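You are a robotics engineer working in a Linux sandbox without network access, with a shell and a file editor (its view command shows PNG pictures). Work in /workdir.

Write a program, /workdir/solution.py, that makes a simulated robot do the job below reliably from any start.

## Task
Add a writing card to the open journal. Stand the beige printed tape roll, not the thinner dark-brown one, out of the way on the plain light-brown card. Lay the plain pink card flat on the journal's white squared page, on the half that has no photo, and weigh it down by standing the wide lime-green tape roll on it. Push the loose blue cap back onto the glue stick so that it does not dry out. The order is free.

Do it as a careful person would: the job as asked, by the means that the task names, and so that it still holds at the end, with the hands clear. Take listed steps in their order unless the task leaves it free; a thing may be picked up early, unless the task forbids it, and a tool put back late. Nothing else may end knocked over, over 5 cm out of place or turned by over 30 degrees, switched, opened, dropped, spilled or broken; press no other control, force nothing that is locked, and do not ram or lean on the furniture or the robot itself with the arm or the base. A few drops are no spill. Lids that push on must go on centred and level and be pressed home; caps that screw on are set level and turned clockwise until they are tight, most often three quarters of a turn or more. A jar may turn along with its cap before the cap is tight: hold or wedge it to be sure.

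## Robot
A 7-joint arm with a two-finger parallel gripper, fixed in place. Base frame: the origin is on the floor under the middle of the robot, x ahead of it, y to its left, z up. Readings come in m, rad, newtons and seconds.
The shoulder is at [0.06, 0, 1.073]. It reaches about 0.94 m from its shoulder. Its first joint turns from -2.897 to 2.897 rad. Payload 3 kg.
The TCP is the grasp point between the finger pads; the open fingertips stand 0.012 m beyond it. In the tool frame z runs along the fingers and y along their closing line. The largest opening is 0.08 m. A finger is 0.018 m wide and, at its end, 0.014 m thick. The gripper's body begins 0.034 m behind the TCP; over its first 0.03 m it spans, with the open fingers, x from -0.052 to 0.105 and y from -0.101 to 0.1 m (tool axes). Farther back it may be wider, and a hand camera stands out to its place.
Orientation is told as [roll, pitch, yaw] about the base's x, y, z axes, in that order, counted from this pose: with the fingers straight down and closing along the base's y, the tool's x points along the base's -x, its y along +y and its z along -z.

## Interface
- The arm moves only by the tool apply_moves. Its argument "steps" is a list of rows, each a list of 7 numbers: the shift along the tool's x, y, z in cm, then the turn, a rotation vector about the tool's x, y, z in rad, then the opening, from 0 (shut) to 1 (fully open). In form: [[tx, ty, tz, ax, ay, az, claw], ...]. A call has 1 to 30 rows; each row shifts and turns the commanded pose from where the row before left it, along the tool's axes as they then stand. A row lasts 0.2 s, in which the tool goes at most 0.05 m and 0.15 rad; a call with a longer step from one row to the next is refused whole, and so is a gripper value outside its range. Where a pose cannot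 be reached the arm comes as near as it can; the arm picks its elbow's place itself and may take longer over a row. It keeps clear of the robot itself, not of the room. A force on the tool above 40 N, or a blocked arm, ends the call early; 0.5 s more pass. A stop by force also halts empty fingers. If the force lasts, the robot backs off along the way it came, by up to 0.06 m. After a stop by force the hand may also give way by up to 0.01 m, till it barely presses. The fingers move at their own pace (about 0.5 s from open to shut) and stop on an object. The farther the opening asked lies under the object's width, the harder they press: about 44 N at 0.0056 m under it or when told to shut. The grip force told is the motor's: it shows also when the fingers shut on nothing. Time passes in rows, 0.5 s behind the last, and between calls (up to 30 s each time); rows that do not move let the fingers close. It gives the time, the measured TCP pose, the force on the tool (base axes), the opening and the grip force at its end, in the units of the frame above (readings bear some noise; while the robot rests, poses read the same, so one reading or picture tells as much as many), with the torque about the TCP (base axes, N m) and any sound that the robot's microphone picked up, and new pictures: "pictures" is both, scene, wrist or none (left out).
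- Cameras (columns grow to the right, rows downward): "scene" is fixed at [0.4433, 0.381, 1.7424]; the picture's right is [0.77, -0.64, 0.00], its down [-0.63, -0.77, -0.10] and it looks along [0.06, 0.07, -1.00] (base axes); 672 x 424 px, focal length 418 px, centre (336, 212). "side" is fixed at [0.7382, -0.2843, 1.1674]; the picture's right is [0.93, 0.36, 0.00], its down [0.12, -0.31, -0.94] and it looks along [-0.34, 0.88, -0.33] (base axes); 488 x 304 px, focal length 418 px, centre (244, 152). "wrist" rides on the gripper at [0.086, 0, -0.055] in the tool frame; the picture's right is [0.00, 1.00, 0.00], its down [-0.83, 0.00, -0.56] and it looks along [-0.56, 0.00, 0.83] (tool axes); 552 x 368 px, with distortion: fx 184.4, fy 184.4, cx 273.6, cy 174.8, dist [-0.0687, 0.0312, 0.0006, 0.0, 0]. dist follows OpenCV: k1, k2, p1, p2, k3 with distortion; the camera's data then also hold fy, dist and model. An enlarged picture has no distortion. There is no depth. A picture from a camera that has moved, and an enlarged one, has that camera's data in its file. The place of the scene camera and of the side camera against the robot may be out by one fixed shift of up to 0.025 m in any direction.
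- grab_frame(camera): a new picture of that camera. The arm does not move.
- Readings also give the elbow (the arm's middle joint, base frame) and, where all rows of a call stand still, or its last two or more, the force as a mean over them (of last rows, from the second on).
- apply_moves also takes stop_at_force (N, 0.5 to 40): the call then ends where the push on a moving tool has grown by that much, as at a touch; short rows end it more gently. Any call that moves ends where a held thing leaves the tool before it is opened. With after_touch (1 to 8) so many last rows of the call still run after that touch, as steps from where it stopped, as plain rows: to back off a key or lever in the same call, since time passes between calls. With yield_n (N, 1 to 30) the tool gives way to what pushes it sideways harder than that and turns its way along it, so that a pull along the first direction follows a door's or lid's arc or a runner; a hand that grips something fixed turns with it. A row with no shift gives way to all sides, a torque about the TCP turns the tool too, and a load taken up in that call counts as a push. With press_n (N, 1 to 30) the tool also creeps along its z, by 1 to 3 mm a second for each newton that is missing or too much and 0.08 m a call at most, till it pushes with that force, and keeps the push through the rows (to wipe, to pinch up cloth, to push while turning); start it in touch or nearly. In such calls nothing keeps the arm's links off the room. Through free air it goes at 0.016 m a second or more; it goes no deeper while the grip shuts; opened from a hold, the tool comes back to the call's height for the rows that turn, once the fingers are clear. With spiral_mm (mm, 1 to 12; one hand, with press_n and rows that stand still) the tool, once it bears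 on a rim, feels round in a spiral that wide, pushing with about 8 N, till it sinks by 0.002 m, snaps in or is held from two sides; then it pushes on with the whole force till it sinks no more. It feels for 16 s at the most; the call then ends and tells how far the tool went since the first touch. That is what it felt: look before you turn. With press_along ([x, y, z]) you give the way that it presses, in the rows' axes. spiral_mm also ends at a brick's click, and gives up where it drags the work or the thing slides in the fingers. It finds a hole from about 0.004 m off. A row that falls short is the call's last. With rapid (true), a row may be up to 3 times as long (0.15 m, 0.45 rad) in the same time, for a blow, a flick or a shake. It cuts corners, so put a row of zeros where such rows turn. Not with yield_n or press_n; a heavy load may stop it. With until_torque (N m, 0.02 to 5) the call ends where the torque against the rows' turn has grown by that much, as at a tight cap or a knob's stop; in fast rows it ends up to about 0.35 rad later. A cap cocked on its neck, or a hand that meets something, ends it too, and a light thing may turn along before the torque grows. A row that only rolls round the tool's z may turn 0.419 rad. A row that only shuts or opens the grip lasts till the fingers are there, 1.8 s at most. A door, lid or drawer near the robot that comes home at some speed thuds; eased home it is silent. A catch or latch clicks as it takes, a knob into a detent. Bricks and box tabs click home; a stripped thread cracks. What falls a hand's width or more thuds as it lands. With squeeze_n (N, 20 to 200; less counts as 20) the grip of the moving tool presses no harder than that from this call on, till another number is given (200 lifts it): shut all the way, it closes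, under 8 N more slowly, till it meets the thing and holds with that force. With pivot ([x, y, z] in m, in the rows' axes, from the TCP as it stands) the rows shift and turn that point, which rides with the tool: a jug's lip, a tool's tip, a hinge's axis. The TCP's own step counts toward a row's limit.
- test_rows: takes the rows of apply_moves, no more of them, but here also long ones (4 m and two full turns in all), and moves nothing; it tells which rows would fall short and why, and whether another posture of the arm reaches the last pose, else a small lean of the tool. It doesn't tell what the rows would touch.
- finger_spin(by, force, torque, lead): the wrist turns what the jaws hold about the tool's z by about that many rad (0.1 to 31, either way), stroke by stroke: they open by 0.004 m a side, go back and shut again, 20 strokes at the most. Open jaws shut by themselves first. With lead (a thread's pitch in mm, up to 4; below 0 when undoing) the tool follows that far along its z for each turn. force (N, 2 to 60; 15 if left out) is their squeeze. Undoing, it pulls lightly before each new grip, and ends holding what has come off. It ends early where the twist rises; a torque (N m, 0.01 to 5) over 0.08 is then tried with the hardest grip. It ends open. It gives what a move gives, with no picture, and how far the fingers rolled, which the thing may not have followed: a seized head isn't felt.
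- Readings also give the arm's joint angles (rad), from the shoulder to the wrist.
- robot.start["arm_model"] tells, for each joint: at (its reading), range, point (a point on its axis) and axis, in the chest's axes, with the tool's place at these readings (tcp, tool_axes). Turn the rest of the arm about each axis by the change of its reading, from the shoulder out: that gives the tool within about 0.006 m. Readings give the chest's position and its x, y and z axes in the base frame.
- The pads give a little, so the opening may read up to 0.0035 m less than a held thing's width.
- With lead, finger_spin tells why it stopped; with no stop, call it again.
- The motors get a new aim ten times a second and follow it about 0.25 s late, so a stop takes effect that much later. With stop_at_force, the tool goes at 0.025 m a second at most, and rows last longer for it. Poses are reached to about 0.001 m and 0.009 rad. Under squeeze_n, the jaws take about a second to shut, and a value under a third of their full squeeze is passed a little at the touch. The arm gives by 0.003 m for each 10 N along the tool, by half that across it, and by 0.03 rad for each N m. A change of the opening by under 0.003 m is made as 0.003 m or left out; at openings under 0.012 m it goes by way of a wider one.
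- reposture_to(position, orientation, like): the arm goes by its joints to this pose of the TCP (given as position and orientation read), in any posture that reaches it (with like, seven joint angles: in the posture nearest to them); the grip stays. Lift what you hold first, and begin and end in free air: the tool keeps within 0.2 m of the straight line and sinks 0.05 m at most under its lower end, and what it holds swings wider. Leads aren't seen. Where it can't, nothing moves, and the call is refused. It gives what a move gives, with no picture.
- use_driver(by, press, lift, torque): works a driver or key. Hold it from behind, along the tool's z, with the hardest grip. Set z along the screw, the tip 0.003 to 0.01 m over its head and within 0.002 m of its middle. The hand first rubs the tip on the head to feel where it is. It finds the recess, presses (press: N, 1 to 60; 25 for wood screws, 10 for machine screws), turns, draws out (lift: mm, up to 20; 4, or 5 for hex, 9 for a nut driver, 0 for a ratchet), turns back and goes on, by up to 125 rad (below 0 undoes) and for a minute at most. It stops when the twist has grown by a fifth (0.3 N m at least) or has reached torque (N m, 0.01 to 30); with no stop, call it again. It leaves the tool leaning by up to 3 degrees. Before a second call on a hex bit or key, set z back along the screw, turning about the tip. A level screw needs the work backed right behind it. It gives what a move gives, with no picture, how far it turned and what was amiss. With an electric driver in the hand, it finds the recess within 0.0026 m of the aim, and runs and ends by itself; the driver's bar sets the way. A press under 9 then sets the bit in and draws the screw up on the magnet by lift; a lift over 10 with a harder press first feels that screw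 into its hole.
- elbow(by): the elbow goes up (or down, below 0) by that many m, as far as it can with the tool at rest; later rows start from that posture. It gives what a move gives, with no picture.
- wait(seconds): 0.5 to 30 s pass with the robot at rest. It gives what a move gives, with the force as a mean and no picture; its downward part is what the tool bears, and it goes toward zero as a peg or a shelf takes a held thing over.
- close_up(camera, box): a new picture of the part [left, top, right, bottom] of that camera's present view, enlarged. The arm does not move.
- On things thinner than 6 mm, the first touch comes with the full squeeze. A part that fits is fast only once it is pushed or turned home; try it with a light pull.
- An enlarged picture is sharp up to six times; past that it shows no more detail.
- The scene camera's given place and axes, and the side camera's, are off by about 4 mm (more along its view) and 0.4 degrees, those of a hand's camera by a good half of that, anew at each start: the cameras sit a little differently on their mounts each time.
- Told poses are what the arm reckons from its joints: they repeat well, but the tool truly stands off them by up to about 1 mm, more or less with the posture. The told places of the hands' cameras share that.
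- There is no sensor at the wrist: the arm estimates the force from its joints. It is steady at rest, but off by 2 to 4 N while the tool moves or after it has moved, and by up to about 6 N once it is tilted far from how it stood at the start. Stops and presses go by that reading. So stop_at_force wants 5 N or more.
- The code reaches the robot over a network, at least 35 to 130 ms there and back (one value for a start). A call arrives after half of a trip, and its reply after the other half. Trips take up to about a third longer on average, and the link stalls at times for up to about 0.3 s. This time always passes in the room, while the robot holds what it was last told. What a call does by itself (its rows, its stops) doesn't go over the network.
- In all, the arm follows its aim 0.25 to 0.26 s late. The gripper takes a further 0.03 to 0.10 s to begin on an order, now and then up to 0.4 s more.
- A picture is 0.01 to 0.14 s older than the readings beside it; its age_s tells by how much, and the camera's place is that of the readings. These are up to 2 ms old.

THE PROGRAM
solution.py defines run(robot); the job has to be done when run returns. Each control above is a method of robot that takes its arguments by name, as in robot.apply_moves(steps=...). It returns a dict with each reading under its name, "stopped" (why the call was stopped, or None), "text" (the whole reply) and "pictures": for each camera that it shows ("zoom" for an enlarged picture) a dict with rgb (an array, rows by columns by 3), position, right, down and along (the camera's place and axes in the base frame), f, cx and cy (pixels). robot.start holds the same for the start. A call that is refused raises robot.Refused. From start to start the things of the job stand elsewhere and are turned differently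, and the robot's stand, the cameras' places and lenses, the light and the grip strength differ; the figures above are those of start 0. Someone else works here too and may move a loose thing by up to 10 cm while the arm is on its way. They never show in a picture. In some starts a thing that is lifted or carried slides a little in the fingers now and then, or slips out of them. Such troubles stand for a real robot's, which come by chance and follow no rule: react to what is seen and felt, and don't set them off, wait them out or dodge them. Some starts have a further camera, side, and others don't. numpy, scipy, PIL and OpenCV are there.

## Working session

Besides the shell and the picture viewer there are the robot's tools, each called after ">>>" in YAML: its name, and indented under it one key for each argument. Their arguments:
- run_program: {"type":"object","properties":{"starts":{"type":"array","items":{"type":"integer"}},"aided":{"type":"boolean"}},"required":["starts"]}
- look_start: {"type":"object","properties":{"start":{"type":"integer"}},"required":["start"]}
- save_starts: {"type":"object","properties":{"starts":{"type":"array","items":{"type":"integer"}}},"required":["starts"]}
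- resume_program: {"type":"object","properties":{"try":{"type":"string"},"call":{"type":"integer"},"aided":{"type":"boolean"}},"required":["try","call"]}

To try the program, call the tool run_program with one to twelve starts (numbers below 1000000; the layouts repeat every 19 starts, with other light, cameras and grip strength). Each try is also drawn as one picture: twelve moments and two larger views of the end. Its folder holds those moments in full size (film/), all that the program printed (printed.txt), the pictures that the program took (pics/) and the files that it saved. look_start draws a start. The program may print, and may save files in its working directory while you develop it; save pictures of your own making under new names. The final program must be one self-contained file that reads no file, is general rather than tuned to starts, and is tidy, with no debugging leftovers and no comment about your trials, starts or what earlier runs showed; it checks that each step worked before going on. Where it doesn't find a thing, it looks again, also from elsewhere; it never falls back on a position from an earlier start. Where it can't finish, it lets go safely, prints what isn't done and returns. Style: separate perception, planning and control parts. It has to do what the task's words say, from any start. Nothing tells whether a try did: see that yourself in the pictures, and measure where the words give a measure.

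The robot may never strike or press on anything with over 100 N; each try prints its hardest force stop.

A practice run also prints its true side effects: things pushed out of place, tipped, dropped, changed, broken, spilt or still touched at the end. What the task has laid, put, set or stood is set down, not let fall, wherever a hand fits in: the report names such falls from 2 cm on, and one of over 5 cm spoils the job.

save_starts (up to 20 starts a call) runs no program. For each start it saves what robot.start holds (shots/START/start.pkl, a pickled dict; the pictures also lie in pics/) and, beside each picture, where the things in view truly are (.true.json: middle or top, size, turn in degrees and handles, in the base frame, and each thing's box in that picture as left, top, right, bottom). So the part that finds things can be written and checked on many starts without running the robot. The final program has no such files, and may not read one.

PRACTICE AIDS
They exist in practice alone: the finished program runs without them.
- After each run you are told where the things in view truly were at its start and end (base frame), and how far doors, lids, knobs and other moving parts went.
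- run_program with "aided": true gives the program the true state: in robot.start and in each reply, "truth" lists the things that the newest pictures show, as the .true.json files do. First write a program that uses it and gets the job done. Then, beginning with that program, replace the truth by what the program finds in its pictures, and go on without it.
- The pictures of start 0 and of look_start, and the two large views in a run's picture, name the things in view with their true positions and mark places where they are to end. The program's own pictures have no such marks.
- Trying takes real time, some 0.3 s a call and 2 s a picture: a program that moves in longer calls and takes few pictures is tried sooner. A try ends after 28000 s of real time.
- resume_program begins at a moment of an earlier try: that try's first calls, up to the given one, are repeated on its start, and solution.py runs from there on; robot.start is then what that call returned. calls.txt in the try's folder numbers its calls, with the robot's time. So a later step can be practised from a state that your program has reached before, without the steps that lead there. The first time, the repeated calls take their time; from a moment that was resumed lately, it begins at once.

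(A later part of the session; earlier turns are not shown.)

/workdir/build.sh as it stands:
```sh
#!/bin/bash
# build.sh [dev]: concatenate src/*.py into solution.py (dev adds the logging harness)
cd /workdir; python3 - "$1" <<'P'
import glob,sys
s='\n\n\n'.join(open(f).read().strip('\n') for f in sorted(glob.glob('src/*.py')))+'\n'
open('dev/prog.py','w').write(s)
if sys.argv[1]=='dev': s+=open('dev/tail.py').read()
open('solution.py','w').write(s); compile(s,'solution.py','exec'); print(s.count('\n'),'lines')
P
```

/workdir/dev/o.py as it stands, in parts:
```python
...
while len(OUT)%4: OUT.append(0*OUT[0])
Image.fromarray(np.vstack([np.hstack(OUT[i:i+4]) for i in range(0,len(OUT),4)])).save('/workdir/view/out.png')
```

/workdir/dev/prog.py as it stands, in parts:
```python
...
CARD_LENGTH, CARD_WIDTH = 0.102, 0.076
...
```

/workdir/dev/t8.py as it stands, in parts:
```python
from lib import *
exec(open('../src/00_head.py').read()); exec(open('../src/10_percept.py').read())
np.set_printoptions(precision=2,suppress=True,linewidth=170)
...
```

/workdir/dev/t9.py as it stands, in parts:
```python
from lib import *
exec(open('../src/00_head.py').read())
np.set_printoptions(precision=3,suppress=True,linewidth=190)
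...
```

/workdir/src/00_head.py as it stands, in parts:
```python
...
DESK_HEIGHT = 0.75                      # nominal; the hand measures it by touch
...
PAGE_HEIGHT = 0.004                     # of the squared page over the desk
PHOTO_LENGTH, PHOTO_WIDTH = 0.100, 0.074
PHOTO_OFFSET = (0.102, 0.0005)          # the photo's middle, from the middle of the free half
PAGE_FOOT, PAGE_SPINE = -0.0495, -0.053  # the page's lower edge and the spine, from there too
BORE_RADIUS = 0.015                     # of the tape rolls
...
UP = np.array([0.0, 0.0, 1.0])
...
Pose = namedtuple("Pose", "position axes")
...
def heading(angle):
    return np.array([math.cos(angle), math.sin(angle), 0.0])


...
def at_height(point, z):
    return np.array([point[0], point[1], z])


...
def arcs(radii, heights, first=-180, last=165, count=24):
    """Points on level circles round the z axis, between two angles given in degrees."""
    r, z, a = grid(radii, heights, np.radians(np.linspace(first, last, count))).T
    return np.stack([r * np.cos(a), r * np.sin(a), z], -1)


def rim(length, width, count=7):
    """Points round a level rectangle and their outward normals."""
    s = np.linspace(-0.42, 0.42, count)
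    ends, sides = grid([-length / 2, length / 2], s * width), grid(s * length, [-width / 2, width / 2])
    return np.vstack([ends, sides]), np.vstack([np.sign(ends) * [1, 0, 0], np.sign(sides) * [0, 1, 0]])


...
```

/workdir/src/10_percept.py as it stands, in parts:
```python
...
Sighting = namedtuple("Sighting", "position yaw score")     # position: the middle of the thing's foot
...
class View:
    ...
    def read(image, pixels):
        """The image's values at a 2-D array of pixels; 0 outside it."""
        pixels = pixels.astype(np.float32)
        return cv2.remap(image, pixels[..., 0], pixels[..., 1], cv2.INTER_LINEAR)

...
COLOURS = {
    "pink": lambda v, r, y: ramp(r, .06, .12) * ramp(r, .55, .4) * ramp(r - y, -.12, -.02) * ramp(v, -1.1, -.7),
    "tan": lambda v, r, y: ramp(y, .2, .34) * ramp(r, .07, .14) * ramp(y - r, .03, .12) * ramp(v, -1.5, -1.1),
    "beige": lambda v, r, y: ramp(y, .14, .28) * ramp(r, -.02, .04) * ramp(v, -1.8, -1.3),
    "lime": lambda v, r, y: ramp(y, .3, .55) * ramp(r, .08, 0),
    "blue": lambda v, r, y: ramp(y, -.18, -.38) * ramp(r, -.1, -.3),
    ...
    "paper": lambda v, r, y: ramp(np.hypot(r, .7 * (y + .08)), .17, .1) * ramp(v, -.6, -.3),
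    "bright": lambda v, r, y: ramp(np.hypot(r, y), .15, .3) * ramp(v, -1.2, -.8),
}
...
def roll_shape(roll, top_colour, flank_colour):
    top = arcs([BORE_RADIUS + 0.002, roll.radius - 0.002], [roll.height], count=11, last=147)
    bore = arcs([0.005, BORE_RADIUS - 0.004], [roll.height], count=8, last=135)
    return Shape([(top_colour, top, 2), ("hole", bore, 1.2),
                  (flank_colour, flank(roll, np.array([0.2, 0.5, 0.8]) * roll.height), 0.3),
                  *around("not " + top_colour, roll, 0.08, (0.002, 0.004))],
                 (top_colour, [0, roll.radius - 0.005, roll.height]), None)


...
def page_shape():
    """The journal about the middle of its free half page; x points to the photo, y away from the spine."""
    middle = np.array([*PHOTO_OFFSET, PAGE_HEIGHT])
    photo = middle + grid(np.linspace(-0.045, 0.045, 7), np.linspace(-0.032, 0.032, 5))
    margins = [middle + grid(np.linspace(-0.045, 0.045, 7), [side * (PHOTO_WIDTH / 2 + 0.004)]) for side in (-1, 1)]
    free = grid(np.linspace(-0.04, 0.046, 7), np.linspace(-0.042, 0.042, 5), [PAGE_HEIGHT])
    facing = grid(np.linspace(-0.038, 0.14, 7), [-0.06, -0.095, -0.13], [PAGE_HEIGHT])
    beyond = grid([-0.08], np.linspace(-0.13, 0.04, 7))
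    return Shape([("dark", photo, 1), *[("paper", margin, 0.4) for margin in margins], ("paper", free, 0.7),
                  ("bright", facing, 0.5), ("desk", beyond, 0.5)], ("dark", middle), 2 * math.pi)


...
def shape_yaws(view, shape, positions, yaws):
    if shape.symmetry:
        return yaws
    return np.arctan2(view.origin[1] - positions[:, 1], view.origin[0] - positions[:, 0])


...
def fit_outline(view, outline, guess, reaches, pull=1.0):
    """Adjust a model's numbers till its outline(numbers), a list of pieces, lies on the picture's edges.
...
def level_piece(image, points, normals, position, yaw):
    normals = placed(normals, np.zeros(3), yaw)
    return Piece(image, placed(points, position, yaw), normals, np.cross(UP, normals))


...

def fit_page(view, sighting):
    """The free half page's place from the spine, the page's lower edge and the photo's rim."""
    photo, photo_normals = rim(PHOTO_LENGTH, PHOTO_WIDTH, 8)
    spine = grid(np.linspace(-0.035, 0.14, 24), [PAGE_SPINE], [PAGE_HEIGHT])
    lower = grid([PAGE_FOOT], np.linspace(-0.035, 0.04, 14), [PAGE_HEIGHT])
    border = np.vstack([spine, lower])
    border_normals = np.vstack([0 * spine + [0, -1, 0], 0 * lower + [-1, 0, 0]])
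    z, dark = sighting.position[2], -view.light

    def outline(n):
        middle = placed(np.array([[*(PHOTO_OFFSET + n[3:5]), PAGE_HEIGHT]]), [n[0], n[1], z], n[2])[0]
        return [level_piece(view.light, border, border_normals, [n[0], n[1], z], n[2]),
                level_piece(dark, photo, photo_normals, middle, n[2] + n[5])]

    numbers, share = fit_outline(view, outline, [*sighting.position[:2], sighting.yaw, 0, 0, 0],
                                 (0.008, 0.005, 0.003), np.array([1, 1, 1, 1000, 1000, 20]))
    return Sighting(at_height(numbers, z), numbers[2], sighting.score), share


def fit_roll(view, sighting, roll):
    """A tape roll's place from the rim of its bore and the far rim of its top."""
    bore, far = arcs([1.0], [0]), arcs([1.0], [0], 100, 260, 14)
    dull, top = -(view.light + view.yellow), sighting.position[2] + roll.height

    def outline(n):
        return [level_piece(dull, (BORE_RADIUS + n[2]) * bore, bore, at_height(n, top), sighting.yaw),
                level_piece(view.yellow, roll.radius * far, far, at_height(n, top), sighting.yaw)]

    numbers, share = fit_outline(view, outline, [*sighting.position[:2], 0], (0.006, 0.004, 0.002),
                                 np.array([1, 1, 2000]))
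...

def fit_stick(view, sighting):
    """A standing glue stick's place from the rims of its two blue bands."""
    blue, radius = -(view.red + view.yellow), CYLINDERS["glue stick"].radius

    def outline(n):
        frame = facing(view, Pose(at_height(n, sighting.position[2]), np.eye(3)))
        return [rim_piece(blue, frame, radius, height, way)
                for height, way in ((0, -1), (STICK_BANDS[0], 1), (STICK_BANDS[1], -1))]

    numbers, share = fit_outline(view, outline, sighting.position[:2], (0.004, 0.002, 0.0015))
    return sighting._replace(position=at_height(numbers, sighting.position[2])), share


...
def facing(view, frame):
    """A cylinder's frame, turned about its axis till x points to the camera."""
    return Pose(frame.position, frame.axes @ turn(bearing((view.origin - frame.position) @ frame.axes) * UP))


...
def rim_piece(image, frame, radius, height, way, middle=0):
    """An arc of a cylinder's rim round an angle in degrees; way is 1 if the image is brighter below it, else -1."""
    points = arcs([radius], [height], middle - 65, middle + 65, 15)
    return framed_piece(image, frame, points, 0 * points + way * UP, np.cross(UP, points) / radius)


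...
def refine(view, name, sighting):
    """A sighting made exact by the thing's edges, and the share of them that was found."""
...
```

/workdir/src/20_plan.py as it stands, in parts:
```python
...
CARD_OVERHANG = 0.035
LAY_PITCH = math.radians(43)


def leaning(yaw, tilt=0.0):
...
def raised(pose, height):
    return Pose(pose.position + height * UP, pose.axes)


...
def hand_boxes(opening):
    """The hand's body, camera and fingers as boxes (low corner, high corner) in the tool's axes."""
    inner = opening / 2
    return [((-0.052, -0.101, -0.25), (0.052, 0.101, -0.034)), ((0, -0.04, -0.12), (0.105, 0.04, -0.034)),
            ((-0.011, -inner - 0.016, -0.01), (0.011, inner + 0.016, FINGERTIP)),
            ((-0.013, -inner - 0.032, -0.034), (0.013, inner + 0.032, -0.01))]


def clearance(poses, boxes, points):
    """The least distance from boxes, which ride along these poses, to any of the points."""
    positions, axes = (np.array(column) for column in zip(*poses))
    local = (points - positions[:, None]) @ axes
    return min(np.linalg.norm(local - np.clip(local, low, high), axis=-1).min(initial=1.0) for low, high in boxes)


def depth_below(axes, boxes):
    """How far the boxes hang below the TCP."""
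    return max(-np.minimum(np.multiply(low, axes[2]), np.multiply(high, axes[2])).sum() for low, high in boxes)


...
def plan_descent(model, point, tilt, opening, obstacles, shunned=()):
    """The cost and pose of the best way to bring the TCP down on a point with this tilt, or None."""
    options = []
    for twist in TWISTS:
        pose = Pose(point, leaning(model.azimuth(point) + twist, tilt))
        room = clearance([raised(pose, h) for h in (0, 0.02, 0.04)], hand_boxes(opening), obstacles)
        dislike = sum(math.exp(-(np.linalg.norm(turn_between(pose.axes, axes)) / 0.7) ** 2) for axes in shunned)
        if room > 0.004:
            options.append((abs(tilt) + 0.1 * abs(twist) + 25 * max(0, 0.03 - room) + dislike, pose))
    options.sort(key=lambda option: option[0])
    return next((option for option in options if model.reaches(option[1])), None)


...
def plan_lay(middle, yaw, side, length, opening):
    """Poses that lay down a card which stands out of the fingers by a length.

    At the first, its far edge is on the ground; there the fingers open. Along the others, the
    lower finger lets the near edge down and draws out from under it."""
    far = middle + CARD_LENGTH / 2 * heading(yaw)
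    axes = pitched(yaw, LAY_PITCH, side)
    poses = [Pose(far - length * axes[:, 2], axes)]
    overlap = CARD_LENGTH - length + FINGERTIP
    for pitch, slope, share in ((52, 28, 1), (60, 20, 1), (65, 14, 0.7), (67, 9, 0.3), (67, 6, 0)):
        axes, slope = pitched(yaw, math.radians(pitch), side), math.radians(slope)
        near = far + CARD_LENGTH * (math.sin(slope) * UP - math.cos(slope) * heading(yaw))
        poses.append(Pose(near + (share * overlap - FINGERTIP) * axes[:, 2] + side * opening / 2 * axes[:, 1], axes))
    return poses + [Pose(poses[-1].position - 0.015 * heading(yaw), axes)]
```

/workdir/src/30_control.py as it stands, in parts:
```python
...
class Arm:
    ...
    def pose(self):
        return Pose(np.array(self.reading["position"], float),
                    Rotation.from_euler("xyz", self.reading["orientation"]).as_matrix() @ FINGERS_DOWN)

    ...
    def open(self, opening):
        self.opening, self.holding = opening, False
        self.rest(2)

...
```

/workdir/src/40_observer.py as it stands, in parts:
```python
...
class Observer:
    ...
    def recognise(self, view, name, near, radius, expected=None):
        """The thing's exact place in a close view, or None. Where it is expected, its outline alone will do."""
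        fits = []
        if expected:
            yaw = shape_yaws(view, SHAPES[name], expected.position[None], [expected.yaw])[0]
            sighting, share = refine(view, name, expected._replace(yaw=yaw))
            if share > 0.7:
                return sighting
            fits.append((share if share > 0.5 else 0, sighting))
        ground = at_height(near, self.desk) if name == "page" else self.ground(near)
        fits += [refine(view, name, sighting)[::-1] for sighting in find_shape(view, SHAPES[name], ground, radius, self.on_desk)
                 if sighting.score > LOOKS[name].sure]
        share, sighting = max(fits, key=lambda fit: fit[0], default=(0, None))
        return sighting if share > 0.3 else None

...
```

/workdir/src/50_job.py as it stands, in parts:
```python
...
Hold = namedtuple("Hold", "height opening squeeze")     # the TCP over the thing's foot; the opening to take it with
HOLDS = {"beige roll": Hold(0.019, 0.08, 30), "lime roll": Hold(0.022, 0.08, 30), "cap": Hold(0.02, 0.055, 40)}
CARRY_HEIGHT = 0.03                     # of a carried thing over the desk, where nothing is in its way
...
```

```bash
cd /workdir; cat > dev/ed.py <<'EOF'
def sub(p,old,new):
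    p='/workdir/'+p; s=open(p).read(); assert s.count(old)==1,(p,old[:60],s.count(old)); open(p,'w').write(s.replace(old,new))
def between(p,a,b,new):
    p='/workdir/'+p; s=open(p).read(); i=s.index(a); j=s.index(b,i) if b else len(s); open(p,'w').write(s[:i]+new+s[j:])
H,P,L,C,O,J='src/00_head.py','src/10_percept.py','src/20_plan.py','src/30_control.py','src/40_observer.py','src/50_job.py'
EOF
./build.sh; cd dev; python3 r.py "beige roll,lime roll" 021_start9 016_start3 | cut -c1-420; cd ..; PYTHONPATH=dev python3 - <<'EOF'
from ed import *
between(P,"def fit_page(","def fit_stick(",'''def fit_page(view, sighting):
    """The free half page's place from the rim of the photo on the other half."""
    points, normals = rim(PHOTO_LENGTH, PHOTO_WIDTH, 10)
    dark, z = -view.light, sighting.position[2]

    def outline(n):
        middle = at_height(n, z + PAGE_HEIGHT) + PHOTO_OFFSET * heading(n[2])
        return [level_piece(dark, points, normals, middle, n[2] + PHOTO_TURN)]

    numbers, share = fit_outline(view, outline, [*sighting.position[:2], sighting.yaw], (0.008, 0.005, 0.003))
    return Sighting(at_height(numbers, z), numbers[2], sighting.score), share


def fit_roll(view, sighting, roll):
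    """A tape roll's place from the rim of its bore, the far rim of its top and the near rim of its foot."""
    bore, dull = arcs([1.0], [0]), -(view.light + view.yellow)

    def outline(n):
        front = facing(view, Pose(at_height(n, sighting.position[2]), np.eye(3)))
        return [level_piece(dull, (BORE_RADIUS + n[2]) * bore, bore, front.position + roll.height * UP, 0.0),
                rim_piece(view.yellow, front, roll.radius, roll.height, 1, 180),
                rim_piece(view.yellow, front, roll.radius, 0, -1)]

    numbers, share = fit_outline(view, outline, [*sighting.position[:2], 0], (0.005, 0.003, 0.002),
                                 np.array([300, 300, 2000]))
    return sighting._replace(position=at_height(numbers, sighting.position[2])), share


''')
sub(P,"middle = np.array([*PHOTO_OFFSET, PAGE_HEIGHT])","middle = np.array([PHOTO_OFFSET, 0, PAGE_HEIGHT])")
between(H,"PHOTO_OFFSET =","BORE_RADIUS","PHOTO_OFFSET, PHOTO_TURN = 0.103, -0.028    # the photo against the middle of the free half\n")
between(O,"            yaw = shape_yaws(view","            if share > 0.7","            sighting, share = refine(view, name, expected)\n")
sub(L,'''        room = clearance([raised(pose, h) for h in (0, 0.02, 0.04)], hand_boxes(opening), obstacles)
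''','''        room = min(clearance([raised(pose, h) for h in (0, 0.02, 0.04)], hand_boxes(opening), obstacles),
                   point[2] - depth_below(pose.axes, hand_boxes(opening)[:2]) - DESK_HEIGHT - 0.005)
''')
sub(J,'"lime roll": Hold(0.022,','"lime roll": Hold(0.025,')
EOF
./build.sh; cd dev; python3 r.py "beige roll,lime roll,page" 021_start9 016_start3 021_start7 016_start1| cut -c1-420
```

```text
1528 lines
021_start9 beige roll 14 0.80 0.80 [1.3 0.8] | 35 0.70 0.82 [-0.  -0.1] | 39 0.72 0.85 [ 0.1 -0. ] | 42 0.99 0.77 [-0.1 -0.3] | 44 0.43 0.65 [-1.1 -0.9] | 58 0.55 0.73 [ 0.8 -0.9] | 242 0.54 0.70 [ 0.6 -0.9]
021_start9 lime roll 16 0.88 0.74 [1.3 0.6] | 154 0.94 0.57 [-0.5  0.2] | 158 0.93 0.50 [ 0.1 -0.3] | 161 0.81 0.72 [-0.7 -1. ] | 163 0.21 0.64 [ -1.9 -12.5] | 167 0.92 0.72 [ 0.5 -1. ] | 171 0.94 0.54 [-0.4  0.3] | 174 0.71 0.72 [ 1.7 -0.1] | 176 0.80 0.58 [2.5 0.8] | 191 0.83 0.57 [ 0.6 -0.7] | 248 0.85 0.57 [ 0.8 -0.7]
016_start3 beige roll 14 0.89 0.89 [-1.1 -0.7] | 32 0.86 0.86 [-1.  -1.2] | 36 0.87 0.85 [-0.6 -1.3] | 39 1.00 0.82 [-0.6 -0.9] | 41 0.07 0.56 [-0.9 -1.2] | 45 0.86 0.85 [-0.7 -1.2] | 49 0.89 0.86 [-0.9 -1.4] | 52 1.00 0.77 [-1.  -1.2] | 54 0.04 0.64 [-0.6 -1. ] | 58 0.86 0.87 [-0.9 -1.1] | 62 0.84 0.87 [-1.  -1.4] | 65 1.00 0.80 [-0.6 -1. ]
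016_start3 lime roll 16 0.93 0.77 [-1.1 -1.5] | 189 0.93 0.75 [-0.7 -1.5] | 195 0.94 0.74 [-1.1 -2. ] | 198 0.94 0.63 [-0.6 -0.7] | 200 0.75 0.62 [-1.5 -0.5] | 214 0.78 0.63 [-0.3 -1. ] | 257 0.85 0.74 [-0.3 -0.6]
1522 lines
021_start9 beige roll 14 0.80 0.80 [1.3 0.7] | 35 0.70 0.89 [0. 0.] | 39 0.72 0.89 [0.1 0.2] | 42 0.99 0.85 [ 0.  -0.1] | 44 0.43 0.58 [-0.7 -0.5] | 58 0.55 0.51 [ 0.8 -0.8] | 242 0.54 0.58 [ 0.6 -0.8]
021_start9 lime roll 16 0.88 0.78 [1.2 0.8] | 154 0.94 0.53 [-0.   0.2] | 158 0.93 0.54 [0.2 0.2] | 161 0.81 0.60 [-0.2 -0.6] | 163 0.21 0.41 [ 0.5 -1.2] | 167 0.92 0.53 [ 0.4 -0.2] | 171 0.94 0.54 [0.3 0.3] | 174 0.71 0.87 [ 1.4 -0.2] | 176 0.80 0.51 [ 0.9 -0.2] | 191 0.83 0.58 [ 0.7 -0.5] | 248 0.85 0.57 [ 0.9 -0.4]
021_start9 page 12 0.43 0.80 [2.6 2. ] | 63 0.66 0.68 [0.7 0.1] | 142 0.66 0.67 [0.9 0.9] | 152 0.32 0.67 [0.4 0.1] | 246 0.31 0.76 [0.9 0.1]
016_start3 beige roll 14 0.89 0.87 [-1.1 -0.6] | 32 0.86 0.90 [-0.9 -1.1] | 36 0.87 0.87 [-0.5 -1.2] | 39 1.00 0.83 [-0.6 -0.8] | 41 0.07 0.67 [-0.8 -0.8] | 45 0.86 0.87 [-0.6 -1.1] | 49 0.89 0.88 [-0.8 -1.3] | 52 1.00 0.79 [-0.9 -1. ] | 54 0.04 0.64 [-0.6 -0.6] | 58 0.86 0.87 [-0.9 -1. ] | 62 0.84 0.89 [-1.  -1.2] | 65 1.00 0.81 [-0.6 -0.8]
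016_start3 lime roll 16 0.93 0.61 [-1.  -0.8] | 189 0.93 0.58 [-0.8 -1. ] | 195 0.94 0.58 [-1.1 -1.1] | 198 0.94 0.55 [-0.6 -0.3] | 200 0.75 0.60 [-0.9  0. ] | 214 0.78 0.60 [-0.3 -1. ] | 257 0.85 0.60 [-0.3 -0.5]
016_start3 page 12 0.57 0.66 [-1.3 -1.6] | 86 0.63 0.71 [-1.4 -2.1] | 150 0.65 0.67 [-1.2 -1.7]
021_start7 beige roll 14 0.96 0.87 [ 1.5 -1.6] | 34 0.93 0.83 [ 0.9 -1.2] | 38 0.95 0.87 [ 0.8 -1.4] | 41 1.00 0.77 [ 0.8 -1.9] | 43 0.98 0.87 [ 1.  -2.2] | 57 0.55 0.74 [ 0.4 -1.4] | 190 0.56 0.75 [ 0.7 -1.5]
021_start7 lime roll 16 0.76 0.86 [ 0.6 -1.8] | 134 0.75 0.86 [ 0.7 -1.4] | 138 0.77 0.81 [ 0.6 -1.5] | 141 0.91 0.82 [ 0.6 -1.6] | 143 0.68 0.77 [ 1.  -1.7] | 157 0.80 0.85 [ 0.4 -1.5] | 197 0.79 0.87 [ 0.1 -1.3]
021_start7 page 12 0.48 0.77 [ 1.6 -1.5] | 62 0.66 0.80 [ 1.8 -1.9] | 122 0.59 0.82 [ 1.7 -2.2] | 132 0.30 0.73 [ 2.  -1.8] | 194 0.24 0.77 [ 2.  -1.5]
016_start1 beige roll 14 0.85 0.64 [-2.2 -0.4] | 32 0.85 0.91 [-0.5  1.4] | 36 0.85 0.93 [-1.   0.5] | 39 1.00 0.90 [-0.7  1.6] | 41 0.56 0.80 [0.6 2.5] | 49 0.85 0.93 [-0.4  1.2] | 53 0.85 0.92 [-0.   0.9] | 56 1.00 0.91 [-0.1  0.8] | 58 0.57 0.82 [0.7 1.5] | 72 0.58 0.70 [-0.1  1.3] | 189 0.57 0.71 [-0.4  1.1]
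016_start1 lime roll 16 0.82 0.54 [-2.  -1.2] | 117 0.78 0.83 [-1.3  1. ] | 123 0.79 0.80 [-1.4  1. ] | 126 0.91 0.75 [-0.1  1. ] | 128 0.68 0.77 [-0.2  1.3] | 142 0.01 0.33 [ 4.9 24. ] | 143 0.89 0.90 [-1.   0.9] | 194 0.96 0.74 [-1.1  0.3]
016_start1 page 12 0.53 0.66 [-0.  -1.1] | 77 0.70 0.85 [-0.1  2.3]
```

```bash
cd /workdir; PYTHONPATH=dev python3 - <<'EOF'
from ed import *
sub(P,'''    "bright": lambda''','''    "paper or pink": lambda v, r, y: np.maximum(COLOURS["paper"](v, r, y), COLOURS["pink"](v, r, y)),
    "bright": lambda''')
sub(P,'("paper", free, 0.7)','("paper or pink", free, 0.7)')
sub(L,"far = middle + CARD_LENGTH / 2 * heading(yaw)","far = middle + (CARD_LENGTH / 2 + LAY_DRAG) * heading(yaw)")
sub(L,"LAY_PITCH = math.radians(43)\n","LAY_PITCH = math.radians(43)\nLAY_DRAG = 0.002                        # the card follows the finger that draws out from under it this far\n")
EOF
./build.sh dev
```

```text
1591 lines
```

>>> run_program:
  starts: [100,103,107,108]
  aided: true

```text
start 100: the program ran to its end; ended at 254 s after 198 calls; force stops 0; side effects: none; picture: runs/022_start100/film.png
truly, at the start (base frame, m): vintage label tape roll middle [0.412, 0.708, 0.767], turned -35.0 degrees; kraft journalling card middle [0.241, 0.489, 0.75], turned -21.0 degrees; pink journalling card middle [0.383, 0.389, 0.75], turned 48.0 degrees; squared page lower half top [0.421, 0.699, 0.754], turned 2.0 degrees; wide lime tape roll middle [0.159, 0.731, 0.766], turned 157.0 degrees; glue stick middle [0.632, 0.278, 0.79], turned -156.0 degrees; glue cap middle [0.61, 0.49, 0.764], turned 0.0 degrees
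truly, at the end (base frame, m): vintage label tape roll middle [0.241, 0.489, 0.763], turned -29.0 degrees; kraft journalling card middle [0.241, 0.489, 0.75], turned -21.0 degrees; pink journalling card middle [0.421, 0.697, 0.755], turned 2.0 degrees; squared page lower half top [0.421, 0.699, 0.754], turned 2.0 degrees; wide lime tape roll middle [0.42, 0.696, 0.771], turned 137.0 degrees; glue stick middle [0.632, 0.278, 0.79], turned -155.0 degrees; glue cap middle [0.632, 0.278, 0.829], turned 72.0 degrees; double-sided tape roll middle [0.788, 0.588, 0.754], turned -93.0 degrees; small kraft tape roll middle [0.673, 0.66, 0.756], turned -78.0 degrees; bead page marker middle [0.487, 0.643, 0.755], turned to 0.4 degrees (shut -100.0, open 100.0); bead page marker middle [0.471, 0.642, 0.755], turned to 0.4 degrees (shut -100.0, open 100.0); playground photo middle [0.758, 0.661, 0.751], its own corners [[0.73, 0.599, 0.751], [0.806, 0.613, 0.751], [0.785, 0.723, 0.751], [0.71, 0.709, 0.751]], 100% lying open; botanical book page middle [0.778, 0.658, 0.75], its own corners [[0.74, 0.57, 0.75], [0.858, 0.605, 0.75], [0.816, 0.747, 0.75], [0.698, 0.712, 0.75]], 100% lying open
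truly, parts that move: bead page marker turns from -100 (shut) to 100 (open) degrees: 0.4 at the start, 0.4 to 0.4 on the way, 0.4 at the end; bead page marker turns from -100 (shut) to 100 (open) degrees: 0.4 at the start, 0.4 to 0.4 on the way, 0.4 at the end; squared page turns from 0 (shut) to 180 (open) degrees: 180 at the start, 180 to 180 on the way, 180 at the end; journal front cover turns from 0 (shut) to 180 (open) degrees: 180 at the start, 180 to 180 on the way, 180 at the end; checked page turns from 0 (shut) to 180 (open) degrees: -0 at the start, -0.1 to -0 on the way, -0.1 at the end; tea-stained page turns from 0 (shut) to 180 (open) degrees: -0 at the start, -0 to -0 on the way, -0 at the end; blue page turns from 0 (shut) to 180 (open) degrees: -0 at the start, -0 to -0 on the way, -0 at the end; wallet flap turns from 179 (shut) to 0 (open) degrees: -0 at the start, -0 to -0 on the way, -0 at the end
All done.
card [-2.8  0.3] 0 lime [-0.5  0.3] beige [-0.5  0.4] | #153 the cap has moved;

start 103: the program ran to its end; ended at 317 s after 246 calls; force stops 0; side effects: none; picture: runs/022_start103/film.png
truly, at the start (base frame, m): vintage label tape roll middle [0.645, -0.479, 0.767], turned -175.0 degrees; kraft journalling card middle [0.431, -0.295, 0.75], turned -37.0 degrees; pink journalling card middle [0.348, -0.492, 0.75], turned 73.0 degrees; squared page lower half top [0.649, -0.471, 0.754], turned -88.0 degrees; wide lime tape roll middle [0.681, -0.209, 0.766], turned 67.0 degrees; glue stick middle [0.253, -0.621, 0.79], turned -94.0 degrees; pen cap middle [0.499, -0.16, 0.756], turned -88.0 degrees; black journal pen middle [0.497, -0.106, 0.755], turned -88.0 degrees; meadow sticker photo middle [0.566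, -0.077, 0.751], turned -90.0 degrees; beach sticker photo middle [0.566, 0.007, 0.751], turned -90.0 degrees
truly, at the end (base frame, m): vintage label tape roll middle [0.431, -0.295, 0.763], turned -173.0 degrees; kraft journalling card middle [0.431, -0.295, 0.75], turned -37.0 degrees; pink journalling card middle [0.647, -0.47, 0.755], turned 92.0 degrees; squared page lower half top [0.649, -0.471, 0.754], turned -88.0 degrees; wide lime tape roll middle [0.647, -0.469, 0.771], turned 49.0 degrees; glue stick middle [0.253, -0.622, 0.79], turned -93.0 degrees; glue cap middle [0.253, -0.622, 0.829], turned -101.0 degrees; bead page marker middle [0.593, -0.537, 0.755], turned to 0.4 degrees (shut -100.0, open 100.0); bead page marker middle [0.592, -0.521, 0.755], turned to 0.4 degrees (shut -100.0, open 100.0); double-sided tape roll middle [0.538, -0.838, 0.754], turned 177.0 degrees; small kraft tape roll middle [0.61, -0.723, 0.756], turned -168.0 degrees; playground photo middle [0.611, -0.808, 0.751], its own corners [[0.549, -0.78, 0.751], [0.563, -0.856, 0.751], [0.673, -0.835, 0.751], [0.659, -0.76, 0.751]], 100% lying open; botanical book page middle [0.608, -0.828, 0.75], its own corners [[0.52, -0.79, 0.75], [0.555, -0.908, 0.75], [0.697, -0.866, 0.75], [0.662, -0.748, 0.75]], 100% lying open
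truly, parts that move: bead page marker turns from -100 (shut) to 100 (open) degrees: 0.4 at the start, 0.4 to 0.4 on the way, 0.4 at the end; bead page marker turns from -100 (shut) to 100 (open) degrees: 0.4 at the start, 0.4 to 0.4 on the way, 0.4 at the end; squared page turns from 0 (shut) to 180 (open) degrees: 180 at the start, 180 to 180 on the way, 180 at the end; journal front cover turns from 0 (shut) to 180 (open) degrees: 180 at the start, 180 to 180 on the way, 180 at the end; checked page turns from 0 (shut) to 180 (open) degrees: -0 at the start, -0.1 to -0 on the way, -0.1 at the end; tea-stained page turns from 0 (shut) to 180 (open) degrees: -0 at the start, -0 to -0 on the way, -0 at the end; blue page turns from 0 (shut) to 180 (open) degrees: -0 at the start, -0 to -0 on the way, -0 at the end; page marker knot turns from -85 (shut) to 85 (open) degrees: -0 at the start, -0 to -0 on the way, -0 at the end
All done.
card [-1.3  1.2] 0 lime [0.3 0.9] beige [0.7 0.5] | #45 it slipped out of the fingers; #63 it slipped out of the fingers; #171 it slipped out of the fingers;

start 107: the program ran to its end; ended at 285 s after 242 calls; force stops 1, the hardest at 40 N; side effects: none; picture: runs/022_start107/film.png
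truly, at the start (base frame, m): vintage label tape roll middle [0.4, 0.698, 0.767], turned -172.0 degrees; kraft journalling card middle [0.258, 0.447, 0.75], turned -95.0 degrees; pink journalling card middle [0.352, 0.417, 0.75], turned 179.0 degrees; squared page lower half top [0.421, 0.699, 0.754], turned 2.0 degrees; wide lime tape roll middle [0.159, 0.731, 0.766], turned 157.0 degrees; glue stick middle [0.53, 0.357, 0.79], turned 154.0 degrees
truly, at the end (base frame, m): vintage label tape roll middle [0.258, 0.445, 0.763], turned -170.0 degrees; kraft journalling card middle [0.258, 0.447, 0.75], turned -95.0 degrees; pink journalling card middle [0.42, 0.697, 0.755], turned -178.0 degrees; squared page lower half top [0.421, 0.699, 0.754], turned 2.0 degrees; wide lime tape roll middle [0.421, 0.696, 0.771], turned 137.0 degrees; glue stick middle [0.53, 0.358, 0.79], turned 154.0 degrees; glue cap middle [0.53, 0.358, 0.829], turned -5.0 degrees; bead page marker middle [0.487, 0.643, 0.755], turned to 0.4 degrees (shut -100.0, open 100.0); bead page marker middle [0.471, 0.642, 0.755], turned to 0.4 degrees (shut -100.0, open 100.0); small kraft tape roll middle [0.673, 0.66, 0.756], turned -78.0 degrees; double-sided tape roll middle [0.788, 0.588, 0.754], turned -93.0 degrees; playground photo middle [0.758, 0.661, 0.751], its own corners [[0.73, 0.599, 0.751], [0.806, 0.613, 0.751], [0.785, 0.723, 0.751], [0.71, 0.709, 0.751]], 100% lying open; black tape roll middle [0.667, 0.719, 0.756], turned -125.0 degrees; botanical book page middle [0.778, 0.658, 0.75], its own corners [[0.74, 0.57, 0.75], [0.858, 0.605, 0.75], [0.816, 0.747, 0.75], [0.698, 0.712, 0.75]], 100% lying open; checked page middle [0.518, 0.758, 0.757], turned to -0.0 degrees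 (shut 0.0, open 180.0); tea-stained page middle [0.52, 0.759, 0.756], turned to -0.0 degrees (shut 0.0, open 180.0)
truly, parts that move: bead page marker turns from -100 (shut) to 100 (open) degrees: 0.4 at the start, 0.4 to 0.4 on the way, 0.4 at the end; bead page marker turns from -100 (shut) to 100 (open) degrees: 0.4 at the start, 0.4 to 0.4 on the way, 0.4 at the end; squared page turns from 0 (shut) to 180 (open) degrees: 180 at the start, 180 to 180 on the way, 180 at the end; journal front cover turns from 0 (shut) to 180 (open) degrees: 180 at the start, 180 to 180 on the way, 180 at the end; checked page turns from 0 (shut) to 180 (open) degrees: -0 at the start, -0 to -0 on the way, -0 at the end; tea-stained page turns from 0 (shut) to 180 (open) degrees: -0 at the start, -0 to -0 on the way, -0 at the end; blue page turns from 0 (shut) to 180 (open) degrees: -0 at the start, -0 to -0 on the way, -0 at the end; wallet flap turns from 179 (shut) to 0 (open) degrees: -0 at the start, -0 to -0 on the way, -0 at the end
All done.
card [-2.4  1.4] 0 lime [-1.2 -1.2] beige [-1.4 -0. ] | #181 the cap does not come to rest over the glue s;

start 108: the program ran to its end; ended at 1109 s after 862 calls; force stops 0; side effects: none; picture: runs/022_start108/film.png
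truly, at the start (base frame, m): vintage label tape roll middle [0.689, -0.349, 0.767], turned 79.0 degrees; kraft journalling card middle [0.44, -0.197, 0.75], turned 116.0 degrees; pink journalling card middle [0.314, -0.337, 0.75], turned 58.0 degrees; squared page lower half top [0.699, -0.371, 0.754], turned -88.0 degrees; wide lime tape roll middle [0.731, -0.109, 0.766], turned 67.0 degrees; glue stick middle [0.404, -0.423, 0.79], turned 107.0 degrees; pen cap middle [0.549, -0.06, 0.756], turned -88.0 degrees; black journal pen middle [0.547, -0.006, 0.755], turned -88.0 degrees; meadow sticker photo middle [0.616, 0.023, 0.751], turned -90.0 degrees; beach sticker photo middle [0.616, 0.107, 0.751], turned -90.0 degrees; floral washi strip middle [0.692, 0.02, 0.751], turned -89.0 degrees; sticker liner board middle [0.68, 0.065, 0.751], turned -90.0 degrees; star washi strip middle [0.728, 0.02, 0.751], turned -91.0 degrees
truly, at the end (base frame, m): vintage label tape roll middle [0.44, -0.197, 0.763], turned 80.0 degrees; kraft journalling card middle [0.44, -0.198, 0.75], turned 116.0 degrees; pink journalling card middle [0.699, -0.37, 0.754], turned 91.0 degrees; squared page lower half top [0.699, -0.371, 0.755], turned -88.0 degrees; wide lime tape roll middle [0.731, -0.109, 0.766], turned 67.0 degrees; glue stick middle [0.404, -0.423, 0.79], turned 107.0 degrees; glue cap middle [0.404, -0.423, 0.829], turned -89.0 degrees; bead page marker middle [0.642, -0.421, 0.755], turned to 0.4 degrees (shut -100.0, open 100.0); bead page marker middle [0.643, -0.438, 0.755], turned to 0.4 degrees (shut -100.0, open 100.0); small kraft tape roll middle [0.66, -0.623, 0.756], turned -168.0 degrees; squared page middle [0.755, -0.371, 0.755], turned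 to 178.9 degrees (shut 0.0, open 180.0); journal front cover middle [0.755, -0.37, 0.752], turned to 180.0 degrees (shut 0.0, open 180.0); checked page middle [0.758, -0.468, 0.757], turned to -0.0 degrees (shut 0.0, open 180.0); tea-stained page middle [0.758, -0.47, 0.756], turned to -0.0 degrees (shut 0.0, open 180.0); blue page middle [0.758, -0.472, 0.755], turned to -0.0 degrees (shut 0.0, open 180.0); journal middle [0.758, -0.474, 0.752], turned -88.0 degrees
truly, parts that move: bead page marker turns from -100 (shut) to 100 (open) degrees: 0.4 at the start, 0.4 to 0.4 on the way, 0.4 at the end; bead page marker turns from -100 (shut) to 100 (open) degrees: 0.4 at the start, 0.4 to 0.4 on the way, 0.4 at the end; squared page turns from 0 (shut) to 180 (open) degrees: 180 at the start, 178.9 to 180 on the way, 178.9 at the end; journal front cover turns from 0 (shut) to 180 (open) degrees: 180 at the start, 180 to 180 on the way, 180 at the end; checked page turns from 0 (shut) to 180 (open) degrees: -0 at the start, -0 to -0 on the way, -0 at the end; tea-stained page turns from 0 (shut) to 180 (open) degrees: -0 at the start, -0 to -0 on the way, -0 at the end; blue page turns from 0 (shut) to 180 (open) degrees: -0 at the start, -0 to -0 on the way, -0 at the end; wallet flap turns from 179 (shut) to 0 (open) degrees: -0 at the start, -0 to -0 on the way, -0 at the end
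Not done: lay the pink card on the free half of the page
Not done: stand the lime tape roll on the pink card
#145 the pink card is nowhere to be seen; #178 the pink card is nowhere to be seen; #210 the pink card is nowhere to be seen; #243 the pink card is nowhere to be seen; #277 the pink card is nowhere to be seen; #346 the pink card is nowhere to be seen;
```

```bash
cd /workdir; sed -n '/^pinch_card/,/#121 /p' runs/022_start108/log.txt | cut -c1-190 | head -40; echo; for r in 022_start100 022_start103 022_start107 021_start7 021_start9; do sed -n '/^put_card_down/,/^slide_card/p' runs/$r/log.txt | grep -A5 "SEE page" | tail -5 | cut -c1-140; done
```

```text
pinch_card
  #99 apply 12  t 136.1 [0.1764, -0.3596, 0.9701] F [0.0, -0.9, 0.6] w 0.0399 
  #100 repos 0  t 139.0 [0.1765, -0.359, 0.9708] F [0.1, -2.6, 2.2] w 0.0399 
  #101 apply 4  t 140.4 [0.1762, -0.3592, 0.8198] F [-0.7, -2.5, 2.1] w 0.0399 
  #102 SEE pink card [ 0.2671 -0.3581  0.75  ] 180.7 score 0.00 err [-0.9 -0.1]
  #103 apply 4  t 142.1 [0.1765, -0.359, 0.7509] F [-0.6, -2.0, 2.4] w 0.0399 
  #104 apply 13 {'stop_at_force': 6} t 145.3 [0.2267, -0.3583, 0.7503] F [-1.3, -2.7, 1.9] w 0.0399 
  #105 apply 3 {'squeeze_n': 40} t 146.8 [0.2269, -0.3581, 0.7508] F [-1.0, -2.7, 1.5] w 0.0003 
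   TRUE pink jour [0.268, -0.358, 0.77] 92.0 0
  #106 apply 3  t 148.0 [0.227, -0.3583, 0.7702] F [-1.1, -1.4, 1.6] w 0.0003 
   TRUE pink jour [0.286, -0.357, 0.818] 91.0 43
  #107 apply 7  t 150.1 [0.2568, -0.3568, 0.8453] F [-0.5, -1.2, 1.7] w 0.0003 
  #108 SEE pink card None r 0.02 0.03
put_card_down
   TRUE pink jour [0.287, -0.357, 0.899] 91.0 43
  #109 apply 6  t 152.2 [0.2568, -0.3568, 0.9264] F [0.3, -1.9, 0.5] w 0.0003 
   TRUE pink jour [0.715, -0.371, 0.897] 93.0 43
  #110 apply 15  t 155.9 [0.6854, -0.3719, 0.924] F [-0.9, -1.2, 1.4] w 0.0003 
  #111 SEE page [ 0.6982 -0.3718  0.75  ] 2.1 score 0.68 err [-0.8 -0.8]
   TRUE pink jour [0.713, -0.371, 0.79] 93.0 43
  #112 apply 28 {'stop_at_force': 6} t 162.4 [0.6837, -0.3722, 0.8168] F [-1.0, -0.8, 1.7] w 0.0003 
   TRUE pink jour [0.708, -0.37, 0.784] 92.0 35
  #113 apply 2  t 163.6 [0.6837, -0.3722, 0.8167] F [-0.8, -1.1, 1.1] w 0.0303 
   TRUE pink jour [0.699, -0.37, 0.754] 91.0 0
  #114 apply 17  t 167.7 [0.6429, -0.3736, 0.7832] F [-1.6, -1.0, 0.9] w 0.0303 
  #115 apply 3  t 168.9 [0.643, -0.373, 0.8227] F [-0.5, -0.5, -0.1] w 0.0303 
slide_card page
locate pink card
  #116 apply 2  t 170.2 [0.6435, -0.3727, 0.894] F [-1.1, -1.5, -0.7] w 0.0303 
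  #117 apply 12  t 173.2 [0.6968, -0.373, 0.8991] F [0.0, -1.3, -0.6] w 0.0303 
  #118 SEE pink card None r 0.035 0.06
  #119 SEE pink card None r 0.13 0.14
  #121 apply 15  t 177.6 [0.911, 0.0392, 0.9016] F [-0.3, -2.4, -0.8] w 0.0303 

   TRUE pink jour [0.42, 0.716, 0.789] 2.0 43
  #102 apply 8 {'stop_at_force': 6} t 138.2 [0.421, 0.6861, 0.8179] F [0.3, 0.4, 3.2] w 0.0003 
   TRUE pink jour [0.421, 0.712, 0.783] 2.0 34
  #103 apply 2  t 139.4 [0.4209, 0.6861, 0.8179] F [0.3, 0.6, 2.3] w 0.0304 
   TRUE pink jour [0.421, 0.708, 0.755] 2.0 0
   TRUE pink jour [0.665, -0.469, 0.79] 93.0 43
  #139 apply 8 {'stop_at_force': 6} t 185.6 [0.6359, -0.4686, 0.8145] F [-1.9, 1.7, -3.5] w 0.0003 
   TRUE pink jour [0.661, -0.469, 0.783] 93.0 34
  #140 apply 2  t 186.8 [0.6359, -0.4686, 0.8146] F [-1.6, 1.7, -2.3] w 0.0304 
   TRUE pink jour [0.656, -0.468, 0.755] 91.0 0
   TRUE pink jour [0.42, 0.715, 0.79] -178.0 43
  #112 apply 23 {'stop_at_force': 6} t 158.2 [0.421, 0.6902, 0.8131] F [-0.5, 0.2, -0.3] w 0.0005 stopped in row 23: the force on the tool c
  #113 apply 1 {'stop_at_force': 6} t 159.0 [0.4205, 0.69, 0.8134] F [-0.2, -0.8, -1.4] w 0.0005 
   TRUE pink jour [0.42, 0.71, 0.783] -178.0 34
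  #114 apply 2  t 160.1 [0.4205, 0.6901, 0.8134] F [-0.3, -0.6, -1.7] w 0.0305 
   TRUE pink jour [0.664, -0.465, 0.79] -88.0 43
  #123 apply 8 {'stop_at_force': 6} t 180.3 [0.6352, -0.4669, 0.8173] F [3.7, -1.5, 2.3] w 0.0003 
   TRUE pink jour [0.658, -0.465, 0.784] -89.0 35
  #124 apply 2  t 181.5 [0.6352, -0.4669, 0.8173] F [3.8, -1.5, 2.3] w 0.0304 
   TRUE pink jour [0.649, -0.465, 0.755] -89.0 0
   TRUE pink jour [0.588, 0.562, 0.791] 137.0 43
  #143 apply 8 {'stop_at_force': 6} t 236.9 [0.5693, 0.5415, 0.8162] F [-0.2, -0.3, -1.1] w 0.0004 
   TRUE pink jour [0.584, 0.559, 0.784] 137.0 35
  #144 apply 2  t 238.1 [0.5691, 0.5415, 0.8162] F [-0.3, -0.2, -1.4] w 0.0304 
   TRUE pink jour [0.574, 0.55, 0.755] 136.0 0
```

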